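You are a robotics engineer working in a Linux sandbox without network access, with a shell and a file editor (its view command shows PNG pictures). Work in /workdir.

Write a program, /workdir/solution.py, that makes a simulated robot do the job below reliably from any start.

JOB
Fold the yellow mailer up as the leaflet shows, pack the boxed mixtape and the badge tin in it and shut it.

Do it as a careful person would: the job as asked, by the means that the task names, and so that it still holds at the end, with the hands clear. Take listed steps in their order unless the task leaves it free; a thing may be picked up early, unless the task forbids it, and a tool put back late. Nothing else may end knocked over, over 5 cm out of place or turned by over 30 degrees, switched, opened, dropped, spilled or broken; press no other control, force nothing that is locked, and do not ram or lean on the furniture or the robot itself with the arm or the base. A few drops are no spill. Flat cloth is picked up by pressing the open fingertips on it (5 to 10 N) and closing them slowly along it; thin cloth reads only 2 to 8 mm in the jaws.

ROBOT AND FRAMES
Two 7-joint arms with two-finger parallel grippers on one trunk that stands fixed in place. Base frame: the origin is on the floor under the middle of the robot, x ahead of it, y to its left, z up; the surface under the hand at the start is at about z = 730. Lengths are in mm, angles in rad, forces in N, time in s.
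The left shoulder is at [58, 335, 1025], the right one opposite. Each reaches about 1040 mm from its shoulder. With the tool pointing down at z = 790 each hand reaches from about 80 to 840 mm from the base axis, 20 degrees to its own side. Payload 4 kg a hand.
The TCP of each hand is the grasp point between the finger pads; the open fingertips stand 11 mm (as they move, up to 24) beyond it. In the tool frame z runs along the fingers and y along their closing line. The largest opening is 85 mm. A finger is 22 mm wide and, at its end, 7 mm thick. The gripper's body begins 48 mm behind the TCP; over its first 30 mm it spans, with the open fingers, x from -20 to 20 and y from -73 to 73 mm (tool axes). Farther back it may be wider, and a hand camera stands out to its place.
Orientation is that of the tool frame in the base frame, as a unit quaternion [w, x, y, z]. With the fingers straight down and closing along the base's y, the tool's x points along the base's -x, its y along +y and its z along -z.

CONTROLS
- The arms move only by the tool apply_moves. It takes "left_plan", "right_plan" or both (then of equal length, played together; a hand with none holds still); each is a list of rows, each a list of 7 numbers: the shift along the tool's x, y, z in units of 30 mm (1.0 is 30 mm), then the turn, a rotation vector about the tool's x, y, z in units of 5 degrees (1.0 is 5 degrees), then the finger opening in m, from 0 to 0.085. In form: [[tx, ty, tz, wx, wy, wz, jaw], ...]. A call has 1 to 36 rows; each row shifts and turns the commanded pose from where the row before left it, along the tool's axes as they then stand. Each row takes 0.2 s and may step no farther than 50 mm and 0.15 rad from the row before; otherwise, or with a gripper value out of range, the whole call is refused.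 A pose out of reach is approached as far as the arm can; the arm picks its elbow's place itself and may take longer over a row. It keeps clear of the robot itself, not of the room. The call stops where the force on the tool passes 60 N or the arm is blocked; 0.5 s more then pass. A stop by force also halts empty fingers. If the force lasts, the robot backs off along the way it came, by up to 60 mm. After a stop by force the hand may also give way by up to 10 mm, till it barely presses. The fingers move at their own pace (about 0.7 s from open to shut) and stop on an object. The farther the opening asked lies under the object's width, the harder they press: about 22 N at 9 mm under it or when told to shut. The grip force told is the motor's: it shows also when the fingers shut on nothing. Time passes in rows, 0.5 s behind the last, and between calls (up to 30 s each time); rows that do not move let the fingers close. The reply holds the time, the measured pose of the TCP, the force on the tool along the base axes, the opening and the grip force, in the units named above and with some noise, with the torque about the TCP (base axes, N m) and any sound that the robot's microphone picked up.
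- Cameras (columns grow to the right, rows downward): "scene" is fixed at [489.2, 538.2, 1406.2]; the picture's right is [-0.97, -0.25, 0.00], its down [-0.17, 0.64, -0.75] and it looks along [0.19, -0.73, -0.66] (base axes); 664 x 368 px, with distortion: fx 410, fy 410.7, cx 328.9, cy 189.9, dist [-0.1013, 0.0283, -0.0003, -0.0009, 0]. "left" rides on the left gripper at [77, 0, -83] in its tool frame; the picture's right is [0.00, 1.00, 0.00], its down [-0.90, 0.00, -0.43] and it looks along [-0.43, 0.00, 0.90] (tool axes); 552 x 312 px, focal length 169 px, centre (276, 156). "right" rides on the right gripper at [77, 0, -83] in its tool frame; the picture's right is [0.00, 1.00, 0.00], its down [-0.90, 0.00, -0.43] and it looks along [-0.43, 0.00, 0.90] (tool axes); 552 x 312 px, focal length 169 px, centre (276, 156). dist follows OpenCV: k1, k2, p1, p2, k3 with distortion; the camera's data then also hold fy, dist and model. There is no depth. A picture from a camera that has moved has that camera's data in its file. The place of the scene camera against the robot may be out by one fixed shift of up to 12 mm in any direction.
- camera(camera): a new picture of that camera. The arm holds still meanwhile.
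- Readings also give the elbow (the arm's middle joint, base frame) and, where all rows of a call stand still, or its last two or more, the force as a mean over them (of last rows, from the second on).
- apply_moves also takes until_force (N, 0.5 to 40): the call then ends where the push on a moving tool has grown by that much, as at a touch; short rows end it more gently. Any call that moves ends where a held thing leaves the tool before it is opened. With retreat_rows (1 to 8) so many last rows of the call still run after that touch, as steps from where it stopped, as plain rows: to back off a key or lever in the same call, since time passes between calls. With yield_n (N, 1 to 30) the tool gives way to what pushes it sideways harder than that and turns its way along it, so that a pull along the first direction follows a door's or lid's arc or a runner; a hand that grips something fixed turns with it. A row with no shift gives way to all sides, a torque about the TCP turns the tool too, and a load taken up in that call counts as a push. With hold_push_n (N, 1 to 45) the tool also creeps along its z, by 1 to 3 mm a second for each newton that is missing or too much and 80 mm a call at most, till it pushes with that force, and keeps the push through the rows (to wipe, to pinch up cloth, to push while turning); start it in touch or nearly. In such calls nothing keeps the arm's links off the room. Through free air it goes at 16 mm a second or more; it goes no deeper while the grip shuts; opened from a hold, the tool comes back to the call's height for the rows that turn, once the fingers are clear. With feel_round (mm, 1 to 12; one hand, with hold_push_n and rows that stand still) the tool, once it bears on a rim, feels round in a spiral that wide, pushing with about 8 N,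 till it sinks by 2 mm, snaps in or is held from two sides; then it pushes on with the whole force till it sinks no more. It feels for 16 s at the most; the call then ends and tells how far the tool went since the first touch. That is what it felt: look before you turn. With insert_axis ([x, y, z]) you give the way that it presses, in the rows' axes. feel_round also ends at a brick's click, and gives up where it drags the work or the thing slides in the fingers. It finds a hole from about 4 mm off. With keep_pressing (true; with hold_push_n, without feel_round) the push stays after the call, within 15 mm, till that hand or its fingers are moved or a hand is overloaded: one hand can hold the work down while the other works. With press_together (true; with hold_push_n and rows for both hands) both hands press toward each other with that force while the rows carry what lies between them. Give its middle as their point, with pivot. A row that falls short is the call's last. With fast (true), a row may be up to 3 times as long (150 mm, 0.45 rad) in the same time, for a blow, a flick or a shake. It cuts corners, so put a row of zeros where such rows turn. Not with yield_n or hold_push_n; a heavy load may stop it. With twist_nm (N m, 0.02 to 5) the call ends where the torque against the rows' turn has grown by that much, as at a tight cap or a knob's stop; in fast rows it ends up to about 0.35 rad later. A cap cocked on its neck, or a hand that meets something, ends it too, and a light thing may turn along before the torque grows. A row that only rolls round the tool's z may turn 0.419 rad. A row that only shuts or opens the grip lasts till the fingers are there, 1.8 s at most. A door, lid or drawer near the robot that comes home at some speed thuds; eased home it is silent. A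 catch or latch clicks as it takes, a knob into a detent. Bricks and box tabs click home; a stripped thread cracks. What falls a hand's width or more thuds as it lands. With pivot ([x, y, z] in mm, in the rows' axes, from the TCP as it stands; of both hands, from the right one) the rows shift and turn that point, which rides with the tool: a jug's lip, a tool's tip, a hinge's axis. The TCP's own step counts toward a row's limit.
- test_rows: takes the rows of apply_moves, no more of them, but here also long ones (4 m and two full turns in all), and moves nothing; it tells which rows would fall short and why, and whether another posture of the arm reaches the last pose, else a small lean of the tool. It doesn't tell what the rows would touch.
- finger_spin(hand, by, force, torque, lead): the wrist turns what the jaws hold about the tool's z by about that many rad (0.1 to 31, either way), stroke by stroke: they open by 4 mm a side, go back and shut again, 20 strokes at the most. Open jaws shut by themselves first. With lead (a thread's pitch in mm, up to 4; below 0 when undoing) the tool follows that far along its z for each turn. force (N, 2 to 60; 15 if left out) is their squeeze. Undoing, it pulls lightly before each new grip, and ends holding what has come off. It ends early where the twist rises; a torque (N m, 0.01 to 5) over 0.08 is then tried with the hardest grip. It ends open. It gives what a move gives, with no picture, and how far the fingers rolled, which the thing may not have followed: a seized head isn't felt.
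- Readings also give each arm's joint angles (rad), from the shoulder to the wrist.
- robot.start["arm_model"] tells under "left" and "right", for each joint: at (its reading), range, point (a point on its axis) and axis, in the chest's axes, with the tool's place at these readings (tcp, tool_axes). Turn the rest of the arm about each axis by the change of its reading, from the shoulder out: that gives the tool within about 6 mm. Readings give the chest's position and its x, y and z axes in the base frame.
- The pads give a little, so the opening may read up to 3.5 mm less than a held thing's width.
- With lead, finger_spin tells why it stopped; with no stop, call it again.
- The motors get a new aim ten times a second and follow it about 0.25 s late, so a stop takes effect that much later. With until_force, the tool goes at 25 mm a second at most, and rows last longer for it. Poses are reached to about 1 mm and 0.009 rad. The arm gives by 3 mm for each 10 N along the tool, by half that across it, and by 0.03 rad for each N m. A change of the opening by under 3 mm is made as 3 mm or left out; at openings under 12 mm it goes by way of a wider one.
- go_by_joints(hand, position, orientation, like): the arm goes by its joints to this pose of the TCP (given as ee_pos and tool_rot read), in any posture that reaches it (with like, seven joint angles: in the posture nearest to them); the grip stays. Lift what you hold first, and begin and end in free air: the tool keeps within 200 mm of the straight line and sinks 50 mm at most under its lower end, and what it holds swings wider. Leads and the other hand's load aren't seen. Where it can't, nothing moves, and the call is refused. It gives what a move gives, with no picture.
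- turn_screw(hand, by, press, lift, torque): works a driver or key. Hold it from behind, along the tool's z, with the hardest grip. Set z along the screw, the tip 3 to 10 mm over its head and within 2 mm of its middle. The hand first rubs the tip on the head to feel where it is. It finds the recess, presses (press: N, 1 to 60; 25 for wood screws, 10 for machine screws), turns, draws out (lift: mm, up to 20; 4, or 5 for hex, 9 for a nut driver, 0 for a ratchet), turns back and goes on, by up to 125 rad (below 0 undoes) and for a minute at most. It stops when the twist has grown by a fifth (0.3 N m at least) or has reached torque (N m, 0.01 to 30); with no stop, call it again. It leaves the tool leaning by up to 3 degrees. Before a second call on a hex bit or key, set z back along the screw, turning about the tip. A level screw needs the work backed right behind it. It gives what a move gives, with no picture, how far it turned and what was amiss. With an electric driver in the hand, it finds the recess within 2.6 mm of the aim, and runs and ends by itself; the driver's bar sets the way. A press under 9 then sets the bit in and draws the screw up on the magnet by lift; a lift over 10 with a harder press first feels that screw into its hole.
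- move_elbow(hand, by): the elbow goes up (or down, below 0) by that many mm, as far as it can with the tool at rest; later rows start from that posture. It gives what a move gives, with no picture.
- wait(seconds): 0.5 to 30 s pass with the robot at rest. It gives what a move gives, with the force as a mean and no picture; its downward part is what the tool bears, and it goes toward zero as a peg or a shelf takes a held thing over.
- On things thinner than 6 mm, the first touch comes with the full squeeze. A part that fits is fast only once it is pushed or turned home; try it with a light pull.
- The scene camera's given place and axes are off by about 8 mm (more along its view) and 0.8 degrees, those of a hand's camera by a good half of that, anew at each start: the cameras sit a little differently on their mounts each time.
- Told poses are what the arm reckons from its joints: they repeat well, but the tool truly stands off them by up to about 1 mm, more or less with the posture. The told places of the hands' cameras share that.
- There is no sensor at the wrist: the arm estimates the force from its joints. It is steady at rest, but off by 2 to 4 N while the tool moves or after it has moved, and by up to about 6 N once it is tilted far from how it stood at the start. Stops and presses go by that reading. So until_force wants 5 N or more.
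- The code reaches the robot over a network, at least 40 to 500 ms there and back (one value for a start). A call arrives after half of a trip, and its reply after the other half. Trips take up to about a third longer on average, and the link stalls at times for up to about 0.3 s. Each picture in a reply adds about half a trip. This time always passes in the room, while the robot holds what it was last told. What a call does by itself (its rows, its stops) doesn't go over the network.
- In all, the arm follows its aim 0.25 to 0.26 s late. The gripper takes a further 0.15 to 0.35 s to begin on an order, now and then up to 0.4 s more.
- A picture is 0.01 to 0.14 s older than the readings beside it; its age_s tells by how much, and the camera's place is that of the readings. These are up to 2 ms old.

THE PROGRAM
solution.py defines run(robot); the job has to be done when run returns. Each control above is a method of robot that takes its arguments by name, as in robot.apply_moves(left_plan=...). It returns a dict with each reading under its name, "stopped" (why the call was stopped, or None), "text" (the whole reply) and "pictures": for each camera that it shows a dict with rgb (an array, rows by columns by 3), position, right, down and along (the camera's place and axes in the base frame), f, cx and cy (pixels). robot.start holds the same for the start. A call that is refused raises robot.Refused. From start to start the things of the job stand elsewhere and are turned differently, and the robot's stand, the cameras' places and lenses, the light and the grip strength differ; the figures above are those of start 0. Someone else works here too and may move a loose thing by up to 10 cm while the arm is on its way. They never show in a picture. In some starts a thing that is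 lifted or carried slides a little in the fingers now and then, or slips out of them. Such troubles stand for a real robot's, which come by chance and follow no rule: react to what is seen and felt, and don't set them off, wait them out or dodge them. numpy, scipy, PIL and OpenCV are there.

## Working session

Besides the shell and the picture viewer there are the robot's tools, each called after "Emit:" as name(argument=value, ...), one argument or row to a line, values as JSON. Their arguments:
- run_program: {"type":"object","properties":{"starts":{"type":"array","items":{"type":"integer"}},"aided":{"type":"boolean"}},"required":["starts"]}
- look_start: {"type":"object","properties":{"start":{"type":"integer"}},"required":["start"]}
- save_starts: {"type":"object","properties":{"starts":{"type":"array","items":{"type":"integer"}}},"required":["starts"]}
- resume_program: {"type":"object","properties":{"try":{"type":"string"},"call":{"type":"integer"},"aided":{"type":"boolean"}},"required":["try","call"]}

Start 0 reads:
time: 0.0
left_ee_pos: [490.8, 232.4, 1029.8]
left_tool_rot: [0.0, 0.001, 1.0, 0.001]
left_force: [0.0, 0.0, 0.0]
left_ft_torque: [0.0, 0.0, 0.0]
left_grip_width: 85.2
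left_grip_force: 0.1
left_joint angles: [-0.391, 0.503, -0.976, 1.478, 0.419, 1.382, 2.538]
left_elbow: [239.9, 413.0, 1396.2]
right_ee_pos: [496.7, -220.5, 986.6]
right_tool_rot: [0.0, 0.001, 1.0, 0.0]
right_force: [0.0, 0.0, 0.0]
right_ft_torque: [0.0, 0.0, 0.0]
right_grip_width: 85.2
right_grip_force: 0.1
right_joint angles: [-0.361, 0.572, -0.983, 1.545, 0.489, 1.288, 2.454]
right_elbow: [266.1, -417.0, 1381.1]
chest position: [0.2, 0.1, 1025.0]
chest axes: [[1.0, -0.0004, 0.0], [0.0004, 1.0, 0.0], [0.0, 0.0, 1.0]]
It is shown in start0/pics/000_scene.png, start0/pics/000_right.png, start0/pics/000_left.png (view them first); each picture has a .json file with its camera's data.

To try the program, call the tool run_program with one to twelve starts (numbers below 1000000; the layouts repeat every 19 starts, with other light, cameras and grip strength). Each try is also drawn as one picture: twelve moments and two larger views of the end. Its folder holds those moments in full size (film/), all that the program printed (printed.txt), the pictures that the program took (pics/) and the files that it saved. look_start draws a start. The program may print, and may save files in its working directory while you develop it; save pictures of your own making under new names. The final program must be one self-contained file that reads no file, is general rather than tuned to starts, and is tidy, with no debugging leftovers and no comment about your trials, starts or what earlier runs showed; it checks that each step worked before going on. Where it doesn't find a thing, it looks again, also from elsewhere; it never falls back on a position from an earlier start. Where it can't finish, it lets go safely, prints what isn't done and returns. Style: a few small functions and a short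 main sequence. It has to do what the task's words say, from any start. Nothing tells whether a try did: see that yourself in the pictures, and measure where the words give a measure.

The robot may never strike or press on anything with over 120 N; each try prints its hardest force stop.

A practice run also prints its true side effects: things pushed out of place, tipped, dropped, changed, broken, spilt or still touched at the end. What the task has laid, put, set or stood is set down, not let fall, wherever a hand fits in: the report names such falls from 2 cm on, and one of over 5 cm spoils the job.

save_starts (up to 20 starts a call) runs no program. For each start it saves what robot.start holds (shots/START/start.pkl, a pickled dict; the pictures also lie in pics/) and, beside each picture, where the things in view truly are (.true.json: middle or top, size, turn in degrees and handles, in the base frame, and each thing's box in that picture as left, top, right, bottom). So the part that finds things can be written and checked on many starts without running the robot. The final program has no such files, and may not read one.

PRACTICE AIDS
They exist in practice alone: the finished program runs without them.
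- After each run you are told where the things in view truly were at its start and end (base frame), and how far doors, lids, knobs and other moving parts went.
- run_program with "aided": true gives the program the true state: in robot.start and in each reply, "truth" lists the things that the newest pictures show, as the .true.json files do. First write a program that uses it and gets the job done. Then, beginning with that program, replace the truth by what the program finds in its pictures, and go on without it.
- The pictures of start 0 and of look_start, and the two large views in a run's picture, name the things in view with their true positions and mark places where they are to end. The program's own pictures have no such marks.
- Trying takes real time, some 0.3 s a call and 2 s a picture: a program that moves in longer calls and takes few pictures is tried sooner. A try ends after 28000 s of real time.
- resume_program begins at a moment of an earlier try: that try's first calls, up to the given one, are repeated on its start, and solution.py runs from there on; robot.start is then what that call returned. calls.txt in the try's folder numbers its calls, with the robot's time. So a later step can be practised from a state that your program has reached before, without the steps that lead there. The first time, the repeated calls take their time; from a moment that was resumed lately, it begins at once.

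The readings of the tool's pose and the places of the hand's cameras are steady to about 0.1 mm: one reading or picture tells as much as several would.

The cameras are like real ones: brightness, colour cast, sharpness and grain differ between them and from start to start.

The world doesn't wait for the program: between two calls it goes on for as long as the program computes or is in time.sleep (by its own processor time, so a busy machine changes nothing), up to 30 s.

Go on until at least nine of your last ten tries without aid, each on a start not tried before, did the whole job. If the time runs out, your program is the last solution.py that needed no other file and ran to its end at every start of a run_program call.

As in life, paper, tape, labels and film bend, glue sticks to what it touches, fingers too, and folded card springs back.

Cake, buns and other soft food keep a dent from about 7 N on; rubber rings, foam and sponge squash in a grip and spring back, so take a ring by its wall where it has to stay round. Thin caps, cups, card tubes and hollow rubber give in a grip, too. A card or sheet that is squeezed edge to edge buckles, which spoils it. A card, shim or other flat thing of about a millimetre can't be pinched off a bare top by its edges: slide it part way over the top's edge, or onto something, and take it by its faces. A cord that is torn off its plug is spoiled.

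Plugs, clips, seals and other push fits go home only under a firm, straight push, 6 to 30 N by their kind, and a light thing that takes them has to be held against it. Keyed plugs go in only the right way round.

```bash
cd /workdir; ls -laR . | head -50; cat start0/pics/*.json; nproc; free -g; python3 -c "import cv2, scipy, numpy; print(cv2.__version__, scipy.__version__, numpy.__version__)"; pip list 2>/dev/null
```

```text
.:
total 16
drwxr-xr-x  4 agent agent 4096 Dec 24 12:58 .
drwxr-xr-x 22 root  root  4096 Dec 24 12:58 ..
drwxr-xr-x  2 agent agent 4096 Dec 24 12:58 pics
drwxr-xr-x  3 agent agent 4096 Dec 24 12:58 start0

./pics:
total 8
drwxr-xr-x 2 agent agent 4096 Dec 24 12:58 .
drwxr-xr-x 4 agent agent 4096 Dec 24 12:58 ..

./start0:
total 12
drwxr-xr-x 3 agent agent 4096 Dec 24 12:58 .
drwxr-xr-x 4 agent agent 4096 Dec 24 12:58 ..
drwxr-xr-x 2 agent agent 4096 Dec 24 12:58 pics

./start0/pics:
total 932
drwxr-xr-x 2 agent agent   4096 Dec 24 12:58 .
drwxr-xr-x 3 agent agent   4096 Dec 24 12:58 ..
-rw-r--r-- 1 agent agent    192 Jan  1  1970 000_left.json
-rw-r--r-- 1 agent agent 255244 Jan  1  1970 000_left.png
-rw-r--r-- 1 agent agent    191 Jan  1  1970 000_right.json
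-rw-r--r-- 1 agent agent 267856 Jan  1  1970 000_right.png
-rw-r--r-- 1 agent agent    275 Jan  1  1970 000_scene.json
-rw-r--r-- 1 agent agent 403017 Jan  1  1970 000_scene.png
{"position": [413.3, 232.4, 1111.2], "right": [0.0021, 1.0, 0.0025], "down": [0.9033, -0.003, 0.4291], "along": [0.4291, 0.0014, -0.9033], "f": 168.8, "cx": 276.0, "cy": 156.0, "age_s": 0.024}{"position": [420.1, -219.6, 1069.2], "right": [0.0029, 1.0, 0.0015], "down": [0.9032, -0.0032, 0.4292], "along": [0.4292, 0.0, -0.9032], "f": 168.8, "cx": 276.0, "cy": 156.0, "age_s": 0.051}{"position": [489.2, 538.2, 1406.2], "right": [-0.9671, -0.2543, 0.0], "down": [-0.1673, 0.6364, -0.753], "along": [0.1915, -0.7283, -0.658], "f": 410.0, "cx": 328.9, "cy": 189.9, "fy": 410.7, "dist": [-0.1013, 0.0283, -0.0003, -0.0009, 0], "model": "radial", "age_s": 0.036}2
               total        used        free      shared  buff/cache   available
Mem:               3           0           3           0           0           3
Swap:              0           0           0
4.12.0 1.16.1 2.3.5
```

View /workdir/start0/pics/000_scene.png

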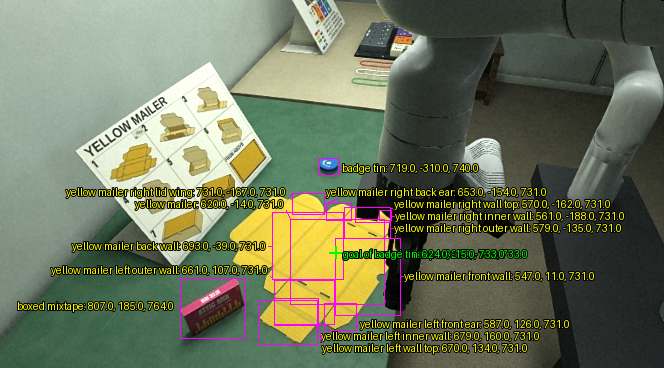

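View /workdir/start0/pics/000_right.png

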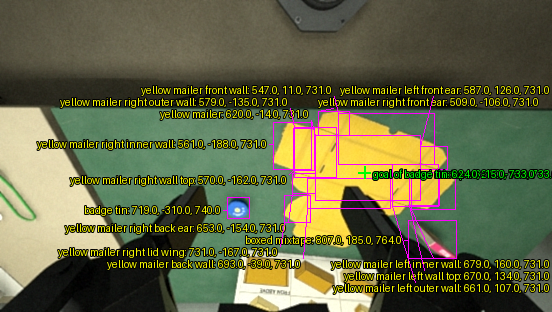

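View /workdir/start0/pics/000_left.png

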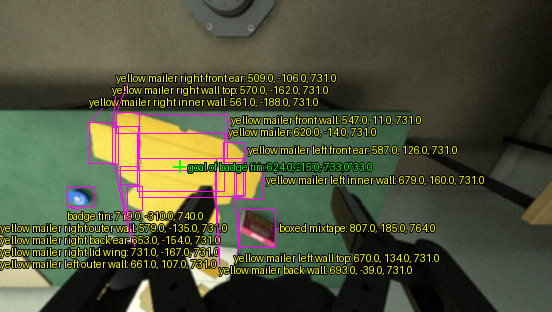

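Emit:
save_starts(
  starts=[0,1,2,3,4,5,6,7,8,9,10,11,12,13,14,15,16,17,18],
)

```text
shots/0: start.pkl, pics/000_scene.true.json, pics/000_right.true.json, pics/000_left.true.json
shots/1: start.pkl, pics/000_scene.true.json, pics/000_right.true.json, pics/000_left.true.json
shots/2: start.pkl, pics/000_scene.true.json, pics/000_right.true.json, pics/000_left.true.json
shots/3: start.pkl, pics/000_scene.true.json, pics/000_right.true.json, pics/000_left.true.json
shots/4: start.pkl, pics/000_scene.true.json, pics/000_right.true.json, pics/000_left.true.json
shots/5: start.pkl, pics/000_scene.true.json, pics/000_right.true.json, pics/000_left.true.json
shots/6: start.pkl, pics/000_scene.true.json, pics/000_right.true.json, pics/000_left.true.json
shots/7: start.pkl, pics/000_scene.true.json, pics/000_right.true.json, pics/000_left.true.json
shots/8: start.pkl, pics/000_scene.true.json, pics/000_right.true.json, pics/000_left.true.json
shots/9: start.pkl, pics/000_scene.true.json, pics/000_right.true.json, pics/000_left.true.json
shots/10: start.pkl, pics/000_scene.true.json, pics/000_right.true.json, pics/000_left.true.json
shots/11: start.pkl, pics/000_scene.true.json, pics/000_right.true.json, pics/000_left.true.json
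shots/12: start.pkl, pics/000_scene.true.json, pics/000_right.true.json, pics/000_left.true.json
shots/13: start.pkl, pics/000_scene.true.json, pics/000_right.true.json, pics/000_left.true.json
shots/14: start.pkl, pics/000_scene.true.json, pics/000_right.true.json, pics/000_left.true.json
shots/15: start.pkl, pics/000_scene.true.json, pics/000_right.true.json, pics/000_left.true.json
shots/16: start.pkl, pics/000_scene.true.json, pics/000_right.true.json, pics/000_left.true.json
shots/17: start.pkl, pics/000_scene.true.json, pics/000_right.true.json, pics/000_left.true.json
shots/18: start.pkl, pics/000_scene.true.json, pics/000_right.true.json, pics/000_left.true.json
```

```bash
cd /workdir; ls -R shots/0; python3 - <<'E'
import json,pickle
d=json.load(open('shots/0/pics/000_scene.true.json'))
for t in d if isinstance(d,list) else d.items(): print(t)
s=pickle.load(open('shots/0/start.pkl','rb'))
for k,v in s.items():
    if k!='pictures': print(k,v)
E
```

```text
shots/0:
pics
start.pkl

shots/0/pics:
000_left.json
000_left.png
000_left.true.json
000_right.json
000_right.png
000_right.true.json
000_scene.json
000_scene.png
000_scene.true.json
('time_s', 0.0)
('things', [{'name': 'yellow mailer', 'centre': [620.0, -14.0, 731.0], 'size': [206.0, 105.0, 3.0], 'yaw': -109.0, 'tilt': 0, 'foot_top_z': [730.0, 733.0], 'box': [290, 219, 384, 304]}, {'name': 'boxed mixtape', 'centre': [807.0, 185.0, 764.0], 'size': [109.0, 69.0, 17.0], 'yaw': -126.0, 'tilt': 90, 'foot_top_z': [730.0, 799.0], 'box': [180, 278, 245, 338]}, {'name': 'yellow mailer inside', 'top': [624.0, -15.0, 733.0], 'size': [162.0, 78.0], 'yaw': -109.0}, {'name': 'badge tin', 'centre': [719.0, -310.0, 740.0], 'size': [50.0, 50.0, 21.0], 'yaw': -57.0, 'tilt': 0, 'foot_top_z': [730.0, 751.0], 'box': [319, 158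, 338, 175]}, {'name': 'yellow mailer right inner wall', 'centre': [561.0, -188.0, 731.0], 'handles': [[556.0, -203.0, 731.0]], 'moves': 'turns', 'axis': [-0.95, 0.32, 0.0], 'pivot': [569.0, -165.0, 731.0], 'now': 0.0, 'shut_open': [90.0, 0.0], 'box': [379, 210, 391, 220]}, {'name': 'yellow mailer right wall top', 'centre': [570.0, -162.0, 731.0], 'moves': 'turns', 'axis': [-0.95, 0.32, 0.0], 'pivot': [571.0, -158.0, 731.0], 'now': 0.0, 'shut_open': [90.0, 0.0], 'box': [355, 207, 390, 222]}, {'name': 'yellow mailer right front ear', 'centre': [509.0, -106.0, 731.0], 'handles': [[507.0, -124.0, 731.0]], 'moves': 'turns', 'axis': [-0.95, 0.32, 0.0], 'pivot': [514.0, -84.0, 731.0], 'now': -0.0, 'shut_open': [90.0, 0.0]}, {'name': 'yellow mailer right outer wall', 'centre': [579.0, -135.0, 731.0], 'moves': 'turns', 'axis': [-0.95, 0.32, 0.0], 'pivot': [587.0, -112.0, 731.0], 'now': 0.0, 'shut_open': [90.0, 0.0], 'box': [344, 207, 390, 238]}, {'name': 'yellow mailer right back ear', 'centre': [653.0, -154.0, 731.0], 'handles': [[643.0, -170.0, 731.0]], 'moves': 'turns', 'axis': [-0.95, 0.32, 0.0], 'pivot': [662.0, -134.0, 731.0], 'now': 0.0, 'shut_open': [90.0, 0.0], 'box': [326, 203, 351, 220]}, {'name': 'yellow mailer left front ear', 'centre': [587.0, 126.0, 731.0], 'handles': [[597.0, 142.0, 731.0]], 'moves': 'turns', 'axis': [0.95, -0.32, 0.0], 'pivot': [578.0, 105.0, 731.0], 'now': -0.0, 'shut_open': [90.0, 0.0], 'box': [324, 303, 356, 330]}, {'name': 'yellow mailer front wall', 'centre': [547.0, 11.0, 731.0], 'moves': 'turns', 'axis': [0.32, 0.95, 0.0], 'pivot': [570.0, 3.0, 731.0], 'now': 0.0, 'shut_open': [90.0, 0.0], 'box': [335, 238, 400, 315]}, {'name': 'yellow mailer right lid wing', 'centre': [731.0, -167.0, 731.0], 'handles': [[737.0, -184.0, 731.0]], 'moves':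 'turns', 'axis': [-0.95, 0.32, 0.0], 'pivot': [733.0, -149.0, 731.0], 'now': 0.0, 'shut_open': [90.0, 0.0], 'box': [292, 193, 324, 214]}, {'name': 'yellow mailer left inner wall', 'centre': [679.0, 160.0, 731.0], 'handles': [[684.0, 175.0, 731.0]], 'moves': 'turns', 'axis': [0.95, -0.32, 0.0], 'pivot': [671.0, 137.0, 731.0], 'now': 0.0, 'shut_open': [90.0, 0.0], 'box': [259, 300, 317, 344]}, {'name': 'yellow mailer left wall top', 'centre': [670.0, 134.0, 731.0], 'moves': 'turns', 'axis': [0.95, -0.32, 0.0], 'pivot': [669.0, 130.0, 731.0], 'now': 0.0, 'shut_open': [90.0, 0.0], 'box': [274, 298, 318, 325]}, {'name': 'yellow mailer left outer wall', 'centre': [661.0, 107.0, 731.0], 'moves': 'turns', 'axis': [0.95, -0.32, 0.0], 'pivot': [653.0, 84.0, 731.0], 'now': 0.0, 'shut_open': [90.0, 0.0], 'box': [274, 280, 334, 324]}, {'name': 'yellow mailer back wall', 'centre': [693.0, -39.0, 731.0], 'moves': 'turns', 'axis': [-0.32, -0.95, 0.0], 'pivot': [670.0, -31.0, 731.0], 'now': -0.0, 'shut_open': [90.0, 0.0], 'box': [272, 212, 343, 279]}])
stopped None
text time: 0.0
left_ee_pos: [490.8, 232.4, 1029.8]
left_tool_rot: [0.0, 0.001, 1.0, 0.001]
left_force: [0.0, 0.0, 0.0]
left_ft_torque: [0.0, 0.0, 0.0]
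left_grip_width: 85.2
left_grip_force: 0.1
left_joint angles: [-0.391, 0.503, -0.976, 1.478, 0.419, 1.382, 2.538]
left_elbow: [239.9, 413.0, 1396.2]
right_ee_pos: [496.7, -220.5, 986.6]
right_tool_rot: [0.0, 0.001, 1.0, 0.0]
right_force: [0.0, 0.0, 0.0]
right_ft_torque: [0.0, 0.0, 0.0]
right_grip_width: 85.2
right_grip_force: 0.1
right_joint angles: [-0.361, 0.572, -0.983, 1.545, 0.489, 1.288, 2.454]
right_elbow: [266.1, -417.0, 1381.1]
chest position: [0.2, 0.1, 1025.0]
chest axes: [[1.0, -0.0004, 0.0], [0.0004, 1.0, 0.0], [0.0, 0.0, 1.0]]
time 0.0
left_ee_pos [490.8, 232.4, 1029.8]
left_tool_rot [0.0, 0.001, 1.0, 0.001]
left_force [0.0, 0.0, 0.0]
left_ft_torque [0.0, 0.0, 0.0]
left_grip_width 85.2
left_grip_force 0.1
left_joint angles [-0.391, 0.503, -0.976, 1.478, 0.419, 1.382, 2.538]
left_elbow [239.9, 413.0, 1396.2]
right_ee_pos [496.7, -220.5, 986.6]
right_tool_rot [0.0, 0.001, 1.0, 0.0]
right_force [0.0, 0.0, 0.0]
right_ft_torque [0.0, 0.0, 0.0]
right_grip_width 85.2
right_grip_force 0.1
right_joint angles [-0.361, 0.572, -0.983, 1.545, 0.489, 1.288, 2.454]
right_elbow [266.1, -417.0, 1381.1]
chest position [0.2, 0.1, 1025.0]
chest axes [[1.0, -0.0004, 0.0], [0.0004, 1.0, 0.0], [0.0, 0.0, 1.0]]
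arm_model {'left': {'at': [-0.3913, 0.50283, -0.97494, 1.47864, 0.41905, 1.38213, 2.53823], 'range': [[-3.05433, 3.05433], [-2.19911, 2.19911], [-3.05433, 3.05433], [0.03491, 2.53073], [-3.05433, 3.05433], [-2.04204, 2.04204], [-3.05433, 3.05433]], 'point': [[60.0, 330.0, -128.4], [58.0, 335.0, 0.0], [149.2, 379.5, 184.3], [240.1, 413.1, 371.2], [405.6, 291.7, 334.5], [491.0, 232.4, 314.5], [490.9, 232.5, 147.0]], 'axis': [[0.0, 0.0, -1.0], [-0.3814, 0.9244, 0.0], [0.4455, 0.1838, 0.8762], [0.4564, 0.7954, -0.3989], [0.808, -0.5582, -0.1886], [0.5685, 0.8227, 0.0008], [-0.0004, 0.0012, -1.0]], 'slides': [False, False, False, False, False, False, False], 'tcp': [490.8, 232.7, 5.0], 'tool_axes': [[-1.0, 0.0014, 0.0004], [0.0014, 1.0, 0.0012], [-0.0004, 0.0012, -1.0]]}, 'right': {'at': [-0.36128, 0.57299, -0.98245, 1.54514, 0.48834, 1.28753, 2.45376], 'range': [[-3.05433, 3.05433], [-2.19911, 2.19911], [-3.05433, 3.05433], [0.03491, 2.53073], [-3.05433, 3.05433], [-2.04204, 2.04204], [-3.05433, 3.05433]], 'point': [[60.0, -330.0, -128.4], [58.1, -335.0, 0.0], [162.5, -381.3, 176.8], [266.3, -416.8, 356.4], [418.3, -285.1, 301.1], [496.9, -220.6, 271.5], [496.7, -220.3, 104.0]], 'axis': [[0.0, 0.0, 1.0], [0.3535, 0.9354, 0.0], [-0.5072, 0.1917, -0.8403], [-0.4576, 0.7663, 0.451], [-0.7431, -0.6081, 0.2793], [-0.6332, 0.774, 0.0005], [0.0002, -0.0005, 1.0]], 'slides': [False, False, False, False, False, False, False], 'tcp': [496.7, -220.3, -38.0], 'tool_axes': [[-1.0, 0.0021, 0.0002], [0.0021, 1.0, 0.0005], [-0.0002, 0.0005, -1.0]]}}
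```

```bash
cd /workdir; mkdir -p v; python3 - <<'E'
from PIL import Image
W,H=664,368
for part,rng in enumerate([range(0,9),range(9,19)]):
    im=Image.new('RGB',(W*3,H*4))
    for i,s in enumerate(rng):
        im.paste(Image.open(f'shots/{s}/pics/000_scene.png'),((i%3)*W,(i//3)*H))
    im.save(f'v/scenes{part}.png')
E
```

```text
(no output)
```

View /workdir/v/scenes0.png

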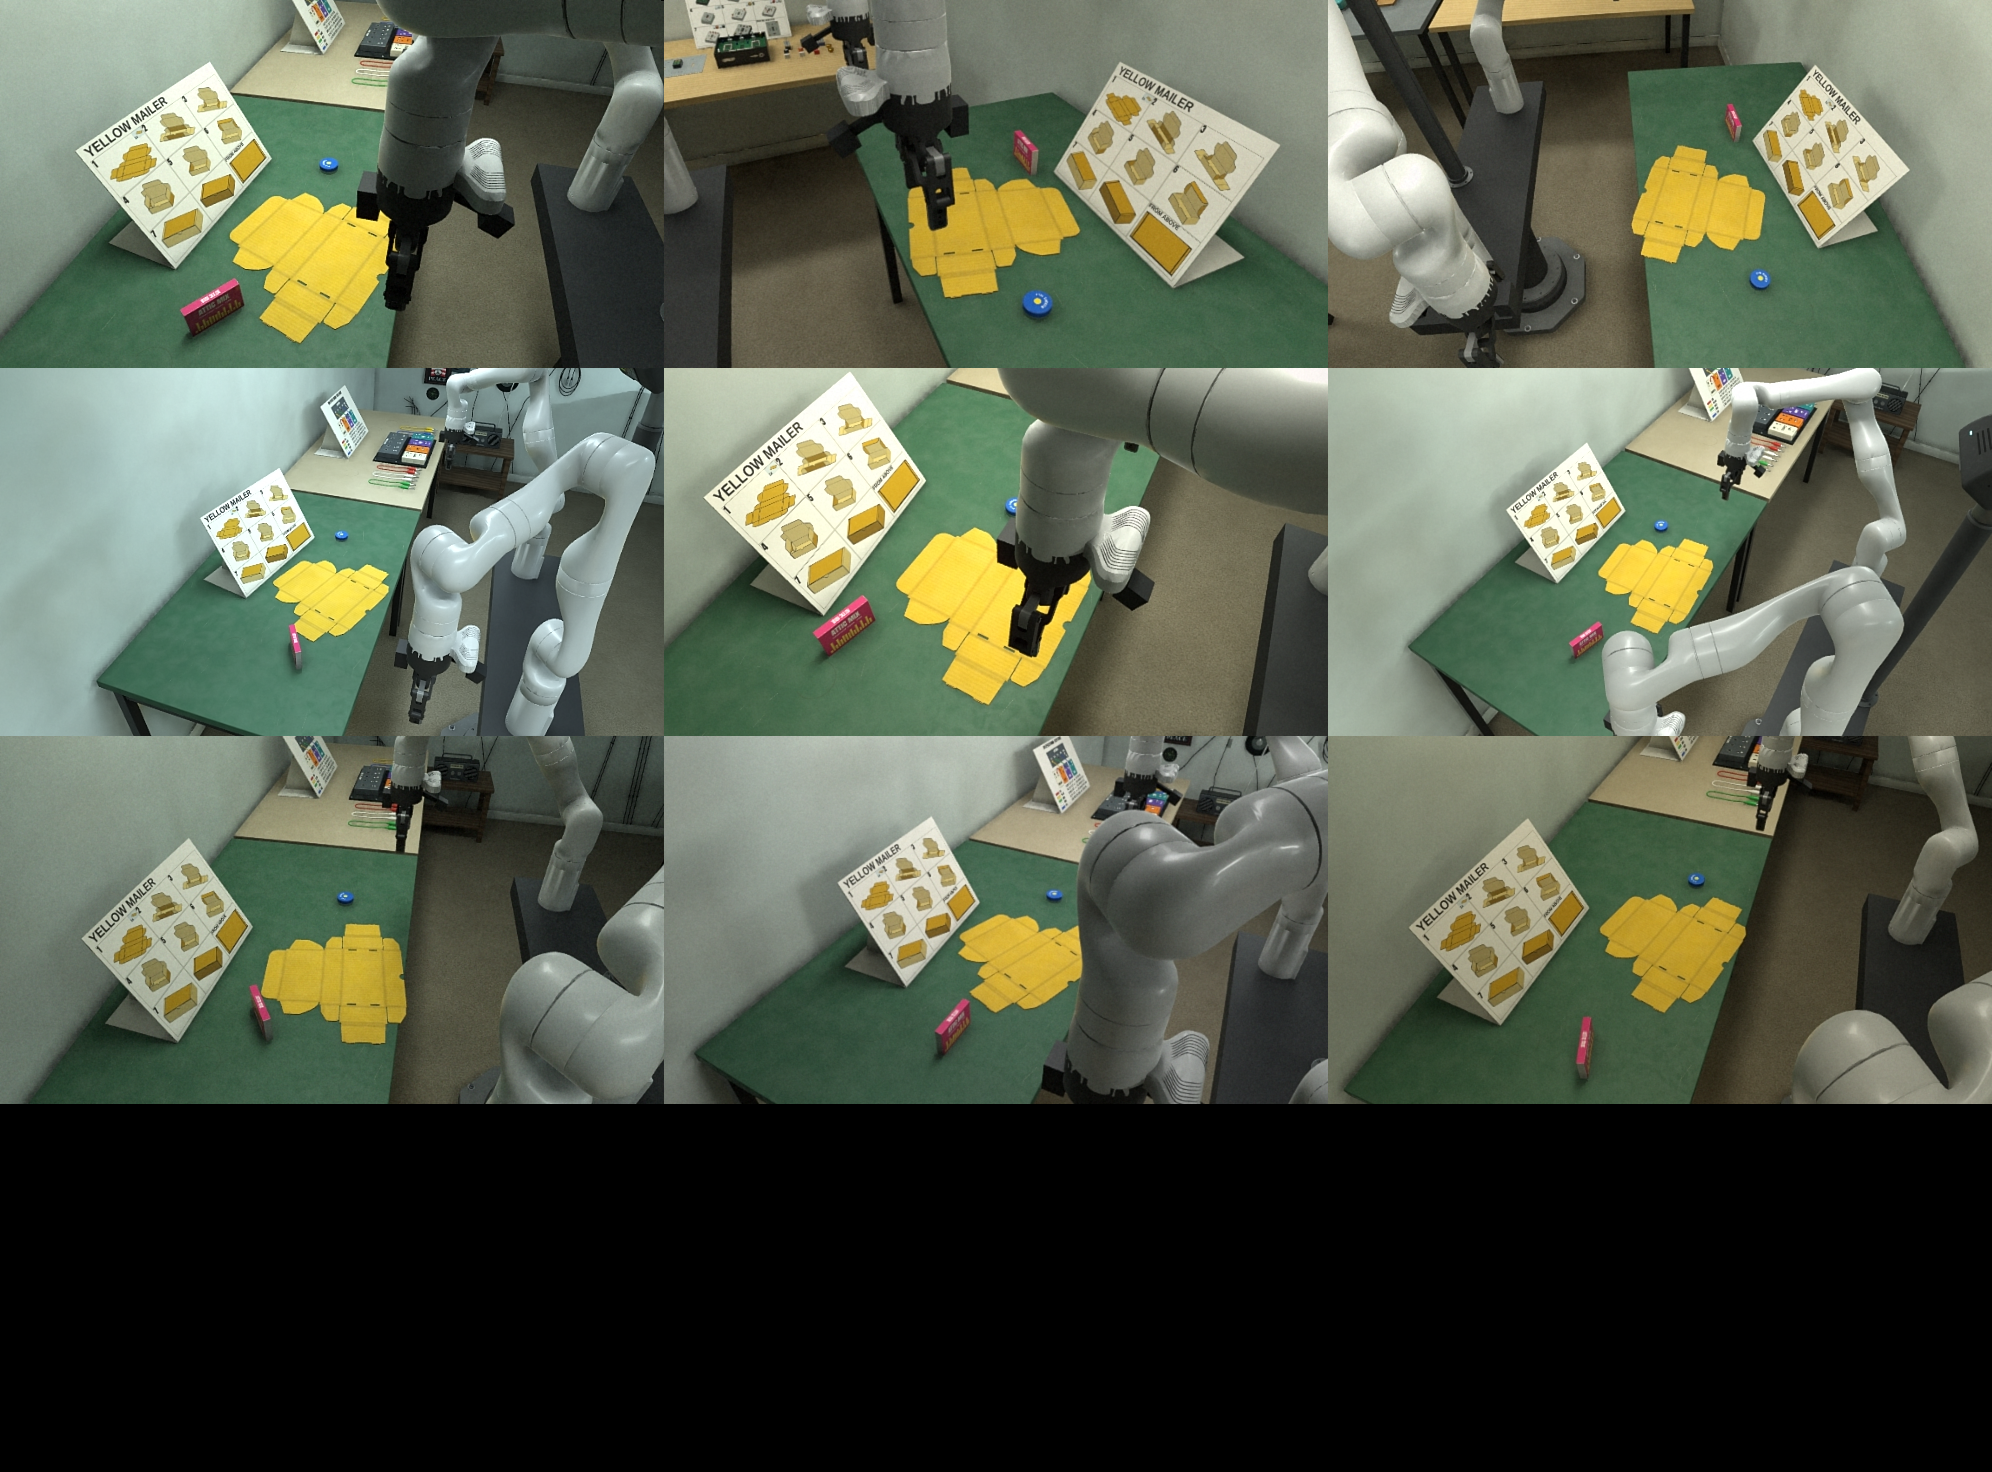

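View /workdir/v/scenes1.png

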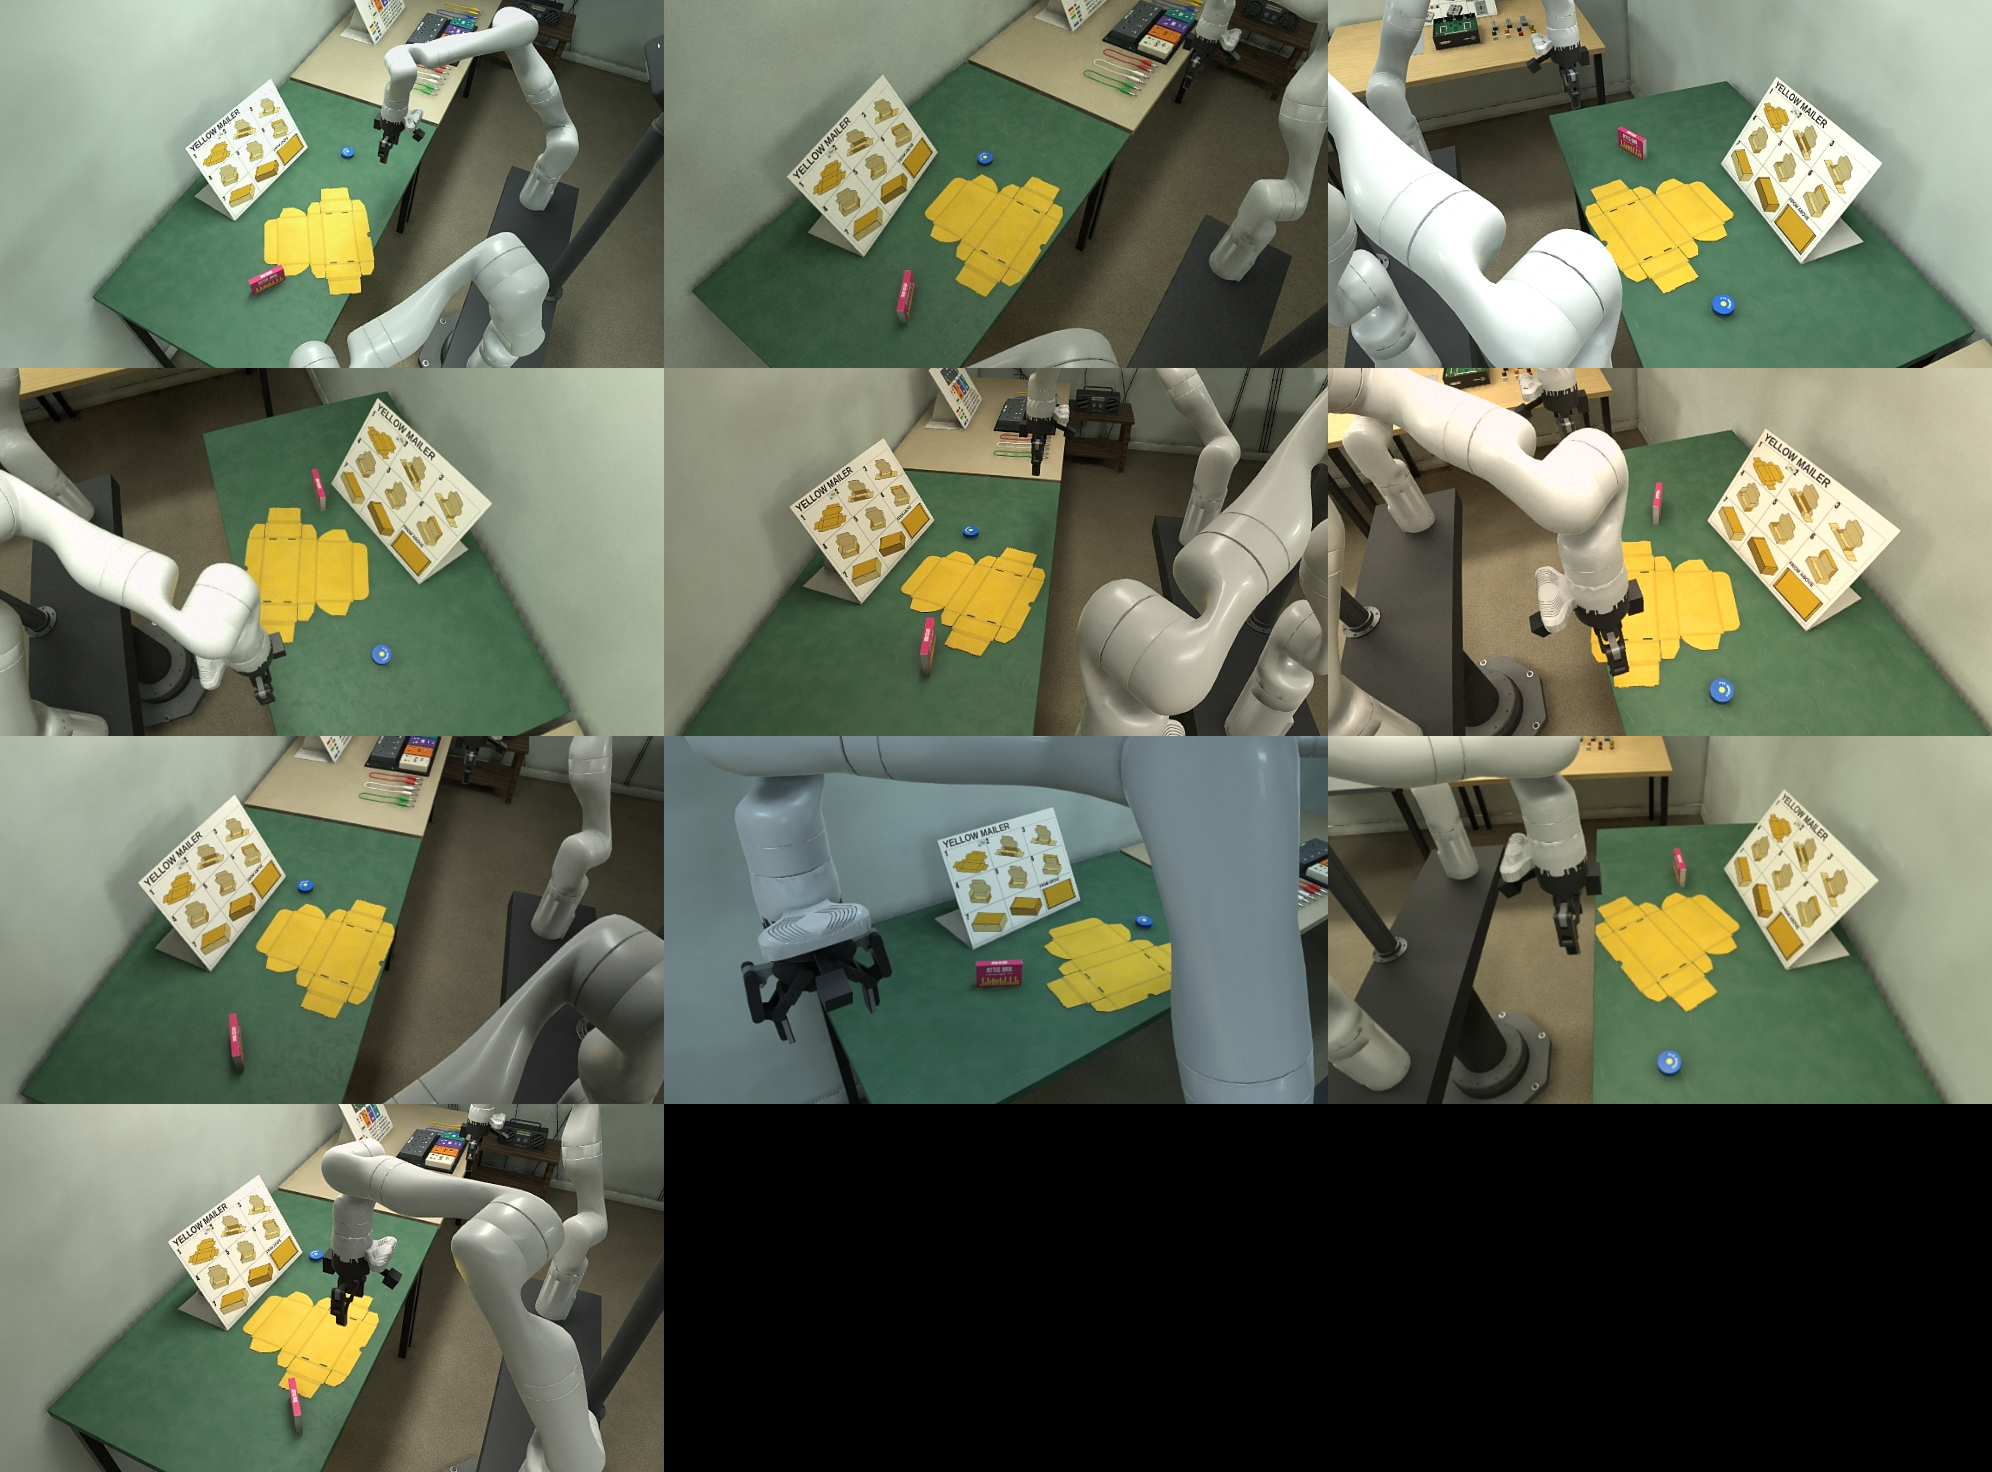

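```bash
cd /workdir; python3 - <<'E'
import json,pickle
names=set()
for s in range(19):
    T={}
    for c in ['scene','left','right']:
        d=json.load(open(f'shots/{s}/pics/000_{c}.true.json'))
        for t in d['things']: T[t['name']]=t
    names|=set(T)
    st=pickle.load(open(f'shots/{s}/start.pkl','rb'))
    m=T['yellow mailer']; a=T['boxed mixtape']; b=T.get('badge tin',{})
    print(s,m['centre'],m['size'],m['yaw'],'|',a['centre'],a['size'],a['yaw'],'|',b.get('centre'),b.get('size'),'|',st['left_ee_pos'],st['right_ee_pos'],st['chest position'])
print(sorted(names))
T={}
for c in ['scene','left','right']:
    d=json.load(open(f'shots/6/pics/000_{c}.true.json'))
    for t in d['things']: T[t['name']]=t
for k,t in T.items(): print(t)
from PIL import Image
im=Image.open('shots/4/pics/000_scene.png').crop((30,0,280,260)).resize((1250,1300),Image.LANCZOS); im.save('v/a.png')
E
```

```text
0 [620.0, -14.0, 731.0] [206.0, 105.0, 3.0] -109.0 | [807.0, 185.0, 764.0] [109.0, 69.0, 17.0] -126.0 | [719.0, -310.0, 740.0] [50.0, 50.0, 21.0] | [490.8, 232.4, 1029.8] [496.7, -220.5, 986.6] [0.2, 0.1, 1025.0]
1 [623.0, 18.0, 731.0] [206.0, 105.0, 3.0] -105.0 | [864.0, 165.0, 764.0] [109.0, 69.0, 17.0] -95.0 | [657.0, -257.0, 740.0] [50.0, 50.0, 21.0] | [495.1, 224.4, 977.7] [485.9, -243.6, 1003.7] [0.1, -0.2, 1024.8]
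2 [594.0, -140.0, 731.0] [206.0, 105.0, 3.0] -111.0 | [813.0, 123.0, 764.0] [109.0, 69.0, 17.0] -87.0 | [763.0, -424.0, 740.0] [50.0, 50.0, 21.0] | [464.3, 575.8, 1012.0] [253.3, -616.3, 1061.9] [0.0, 0.1, 1024.6]
3 [634.0, 4.0, 731.0] [206.0, 105.0, 3.0] -110.0 | [691.0, 276.0, 764.0] [109.0, 69.0, 17.0] -58.0 | [747.0, -341.0, 740.0] [50.0, 50.0, 21.0] | [315.7, 565.9, 1049.3] [395.9, -660.9, 969.0] [-0.0, 0.0, 1024.8]
4 [619.0, -1.0, 731.0] [206.0, 105.0, 3.0] -93.0 | [876.0, 204.0, 764.0] [109.0, 69.0, 17.0] -106.0 | [735.0, -231.0, 740.0] [50.0, 50.0, 21.0] | [510.1, 188.2, 1040.2] [506.9, -195.9, 1049.3] [-0.0, -0.0, 1024.9]
5 [609.0, -90.0, 731.0] [206.0, 105.0, 3.0] -86.0 | [705.0, 257.0, 764.0] [109.0, 69.0, 17.0] -105.0 | [773.0, -296.0, 740.0] [50.0, 50.0, 21.0] | [334.9, 545.5, 1065.0] [533.5, -330.0, 995.3] [-0.1, 0.1, 1024.8]
6 [587.0, 86.0, 731.0] [206.0, 105.0, 3.0] -81.0 | [788.0, 279.0, 764.0] [109.0, 69.0, 17.0] -55.0 | [688.0, -223.0, 740.0] [50.0, 50.0, 21.0] | [370.4, 687.2, 996.7] [531.7, -111.4, 1017.5] [0.1, -0.1, 1024.8]
7 [625.0, -74.0, 731.0] [206.0, 105.0, 3.0] -111.0 | [701.0, 240.0, 764.0] [109.0, 69.0, 17.0] -92.0 | [713.0, -391.0, 740.0] [50.0, 50.0, 21.0] | [337.5, 540.6, 1061.5] [483.8, -247.6, 1065.3] [0.1, -0.0, 1024.7]
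8 [603.0, -83.0, 731.0] [206.0, 105.0, 3.0] -104.0 | [728.0, 288.0, 764.0] [109.0, 69.0, 17.0] -72.0 | [664.0, -338.0, 740.0] [50.0, 50.0, 21.0] | [334.2, 545.5, 1071.0] [502.5, -329.4, 1008.6] [-0.1, 0.1, 1024.8]
9 [605.0, 107.0, 731.0] [206.0, 105.0, 3.0] -59.0 | [720.0, 364.0, 764.0] [109.0, 69.0, 17.0] -123.0 | [741.0, -242.0, 740.0] [50.0, 50.0, 21.0] | [356.9, 698.9, 1002.8] [535.4, -93.6, 984.3] [-0.0, -0.0, 1024.8]
10 [597.0, -98.0, 731.0] [206.0, 105.0, 3.0] -87.0 | [690.0, 230.0, 764.0] [109.0, 69.0, 17.0] -59.0 | [811.0, -270.0, 740.0] [50.0, 50.0, 21.0] | [435.7, 618.9, 1031.5] [367.9, -688.1, 994.9] [-0.2, 0.1, 1024.8]
11 [602.0, -96.0, 731.0] [206.0, 105.0, 3.0] -81.0 | [692.0, 231.0, 764.0] [109.0, 69.0, 17.0] -63.0 | [694.0, -392.0, 740.0] [50.0, 50.0, 21.0] | [517.0, 167.2, 1000.3] [352.0, -698.9, 1019.8] [0.0, 0.1, 1024.7]
12 [608.0, -48.0, 731.0] [206.0, 105.0, 3.0] -109.0 | [788.0, 155.0, 764.0] [109.0, 69.0, 17.0] -94.0 | [786.0, -362.0, 740.0] [50.0, 50.0, 21.0] | [436.3, 618.5, 999.0] [518.3, -353.0, 982.2] [0.0, 0.2, 1024.7]
13 [624.0, -3.0, 731.0] [206.0, 105.0, 3.0] -103.0 | [741.0, 224.0, 764.0] [109.0, 69.0, 17.0] -82.0 | [744.0, -261.0, 740.0] [50.0, 50.0, 21.0] | [407.8, 651.0, 994.3] [553.1, -294.0, 973.4] [0.0, 0.1, 1024.9]
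14 [592.0, -153.0, 731.0] [206.0, 105.0, 3.0] -106.0 | [754.0, 142.0, 764.0] [109.0, 69.0, 17.0] -115.0 | [696.0, -424.0, 740.0] [50.0, 50.0, 21.0] | [531.5, 112.9, 1023.1] [498.3, -364.3, 972.8] [-0.0, -0.0, 1024.8]
15 [592.0, -73.0, 731.0] [206.0, 105.0, 3.0] -95.0 | [755.0, 283.0, 764.0] [109.0, 69.0, 17.0] -61.0 | [788.0, -279.0, 740.0] [50.0, 50.0, 21.0] | [421.7, 632.4, 989.6] [380.9, -676.5, 992.1] [-0.1, 0.2, 1024.9]
16 [632.0, -134.0, 731.0] [206.0, 105.0, 3.0] -97.0 | [764.0, 164.0, 764.0] [109.0, 69.0, 17.0] -118.0 | [759.0, -337.0, 740.0] [50.0, 50.0, 21.0] | [452.0, 594.7, 1112.5] [553.0, -305.7, 991.7] [-0.1, -0.1, 1024.8]
17 [635.0, -37.0, 731.0] [206.0, 105.0, 3.0] -60.0 | [747.0, 249.0, 764.0] [109.0, 69.0, 17.0] -87.0 | [643.0, -361.0, 740.0] [50.0, 50.0, 21.0] | [424.2, 632.3, 1007.0] [488.9, -238.3, 1028.5] [-0.2, -0.0, 1024.9]
18 [628.0, 31.0, 731.0] [206.0, 105.0, 3.0] -92.0 | [604.0, 289.0, 764.0] [109.0, 69.0, 17.0] -55.0 | [822.0, -286.0, 740.0] [50.0, 50.0, 21.0] | [505.2, 200.2, 1048.6] [412.1, -645.7, 1008.0] [0.1, 0.1, 1025.0]
['badge tin', 'boxed mixtape', 'yellow mailer', 'yellow mailer back wall', 'yellow mailer front wall', 'yellow mailer inside', 'yellow mailer left back ear', 'yellow mailer left front ear', 'yellow mailer left inner wall', 'yellow mailer left lid wing', 'yellow mailer left outer wall', 'yellow mailer left wall top', 'yellow mailer lid', 'yellow mailer right back ear', 'yellow mailer right front ear', 'yellow mailer right inner wall', 'yellow mailer right lid wing', 'yellow mailer right outer wall', 'yellow mailer right wall top', 'yellow mailer tuck flap']
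{'name': 'yellow mailer', 'centre': [587.0, 86.0, 731.0], 'size': [206.0, 105.0, 3.0], 'yaw': -81.0, 'tilt': 0, 'foot_top_z': [730.0, 733.0], 'box': [315, 112, 413, 168]}
{'name': 'boxed mixtape', 'centre': [788.0, 279.0, 764.0], 'size': [109.0, 69.0, 17.0], 'yaw': -55.0, 'tilt': 90, 'foot_top_z': [730.0, 799.0], 'box': [395, 199, 460, 239]}
{'name': 'yellow mailer inside', 'top': [591.0, 86.0, 733.0], 'size': [162.0, 78.0], 'yaw': -81.0}
{'name': 'badge tin', 'centre': [688.0, -223.0, 740.0], 'size': [50.0, 50.0, 21.0], 'yaw': -74.0, 'tilt': 0, 'foot_top_z': [730.0, 751.0], 'box': [220, 170, 241, 191]}
{'name': 'yellow mailer right front ear', 'centre': [531.0, -47.0, 731.0], 'handles': [[538.0, -64.0, 731.0]], 'moves': 'turns', 'axis': [-0.99, -0.15, 0.0], 'pivot': [526.0, -25.0, 731.0], 'now': -0.0, 'shut_open': [90.0, 0.0], 'box': [293, 105, 317, 128]}
{'name': 'yellow mailer right inner wall', 'centre': [615.0, -95.0, 731.0], 'handles': [[618.0, -111.0, 731.0]], 'moves': 'turns', 'axis': [-0.99, -0.15, 0.0], 'pivot': [612.0, -71.0, 731.0], 'now': 0.0, 'shut_open': [90.0, 0.0], 'box': [269, 131, 295, 172]}
{'name': 'yellow mailer right wall top', 'centre': [611.0, -68.0, 731.0], 'moves': 'turns', 'axis': [-0.99, -0.15, 0.0], 'pivot': [611.0, -65.0, 731.0], 'now': 0.0, 'shut_open': [90.0, 0.0], 'box': [290, 131, 298, 170]}
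{'name': 'yellow mailer right outer wall', 'centre': [607.0, -41.0, 731.0], 'moves': 'turns', 'axis': [-0.99, -0.15, 0.0], 'pivot': [603.0, -16.0, 731.0], 'now': 0.0, 'shut_open': [90.0, 0.0], 'box': [293, 126, 318, 171]}
{'name': 'yellow mailer right back ear', 'centre': [681.0, -24.0, 731.0], 'handles': [[680.0, -42.0, 731.0]], 'moves': 'turns', 'axis': [-0.99, -0.15, 0.0], 'pivot': [679.0, -1.0, 731.0], 'now': 0.0, 'shut_open': [90.0, 0.0], 'box': [300, 169, 320, 184]}
{'name': 'yellow mailer front wall', 'centre': [511.0, 74.0, 731.0], 'moves': 'turns', 'axis': [-0.15, 0.99, 0.0], 'pivot': [535.0, 78.0, 731.0], 'now': 0.0, 'shut_open': [90.0, 0.0], 'box': [315, 88, 416, 126]}
{'name': 'yellow mailer back wall', 'centre': [663.0, 98.0, 731.0], 'moves': 'turns', 'axis': [0.15, -0.99, 0.0], 'pivot': [639.0, 94.0, 731.0], 'now': -0.0, 'shut_open': [90.0, 0.0], 'box': [319, 156, 404, 184]}
{'name': 'yellow mailer right lid wing', 'centre': [756.0, 1.0, 731.0], 'handles': [[769.0, -11.0, 731.0]], 'moves': 'turns', 'axis': [-0.99, -0.15, 0.0], 'pivot': [750.0, 18.0, 731.0], 'now': 0.0, 'shut_open': [90.0, 0.0], 'box': [309, 184, 324, 212]}
{'name': 'yellow mailer lid', 'centre': [738.0, 109.0, 731.0], 'moves': 'turns', 'axis': [0.15, -0.99, 0.0], 'pivot': [687.0, 102.0, 731.0], 'now': -0.0, 'shut_open': [90.0, 0.0], 'box': [323, 175, 397, 214]}
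{'name': 'yellow mailer left front ear', 'centre': [493.0, 195.0, 731.0], 'handles': [[494.0, 213.0, 731.0]], 'moves': 'turns', 'axis': [0.99, 0.15, 0.0], 'pivot': [495.0, 172.0, 731.0], 'now': -0.0, 'shut_open': [90.0, 0.0], 'box': [412, 88, 439, 111]}
{'name': 'yellow mailer left outer wall', 'centre': [567.0, 212.0, 731.0], 'moves': 'turns', 'axis': [0.99, 0.15, 0.0], 'pivot': [571.0, 188.0, 731.0], 'now': 0.0, 'shut_open': [90.0, 0.0], 'box': [405, 108, 438, 157]}
```

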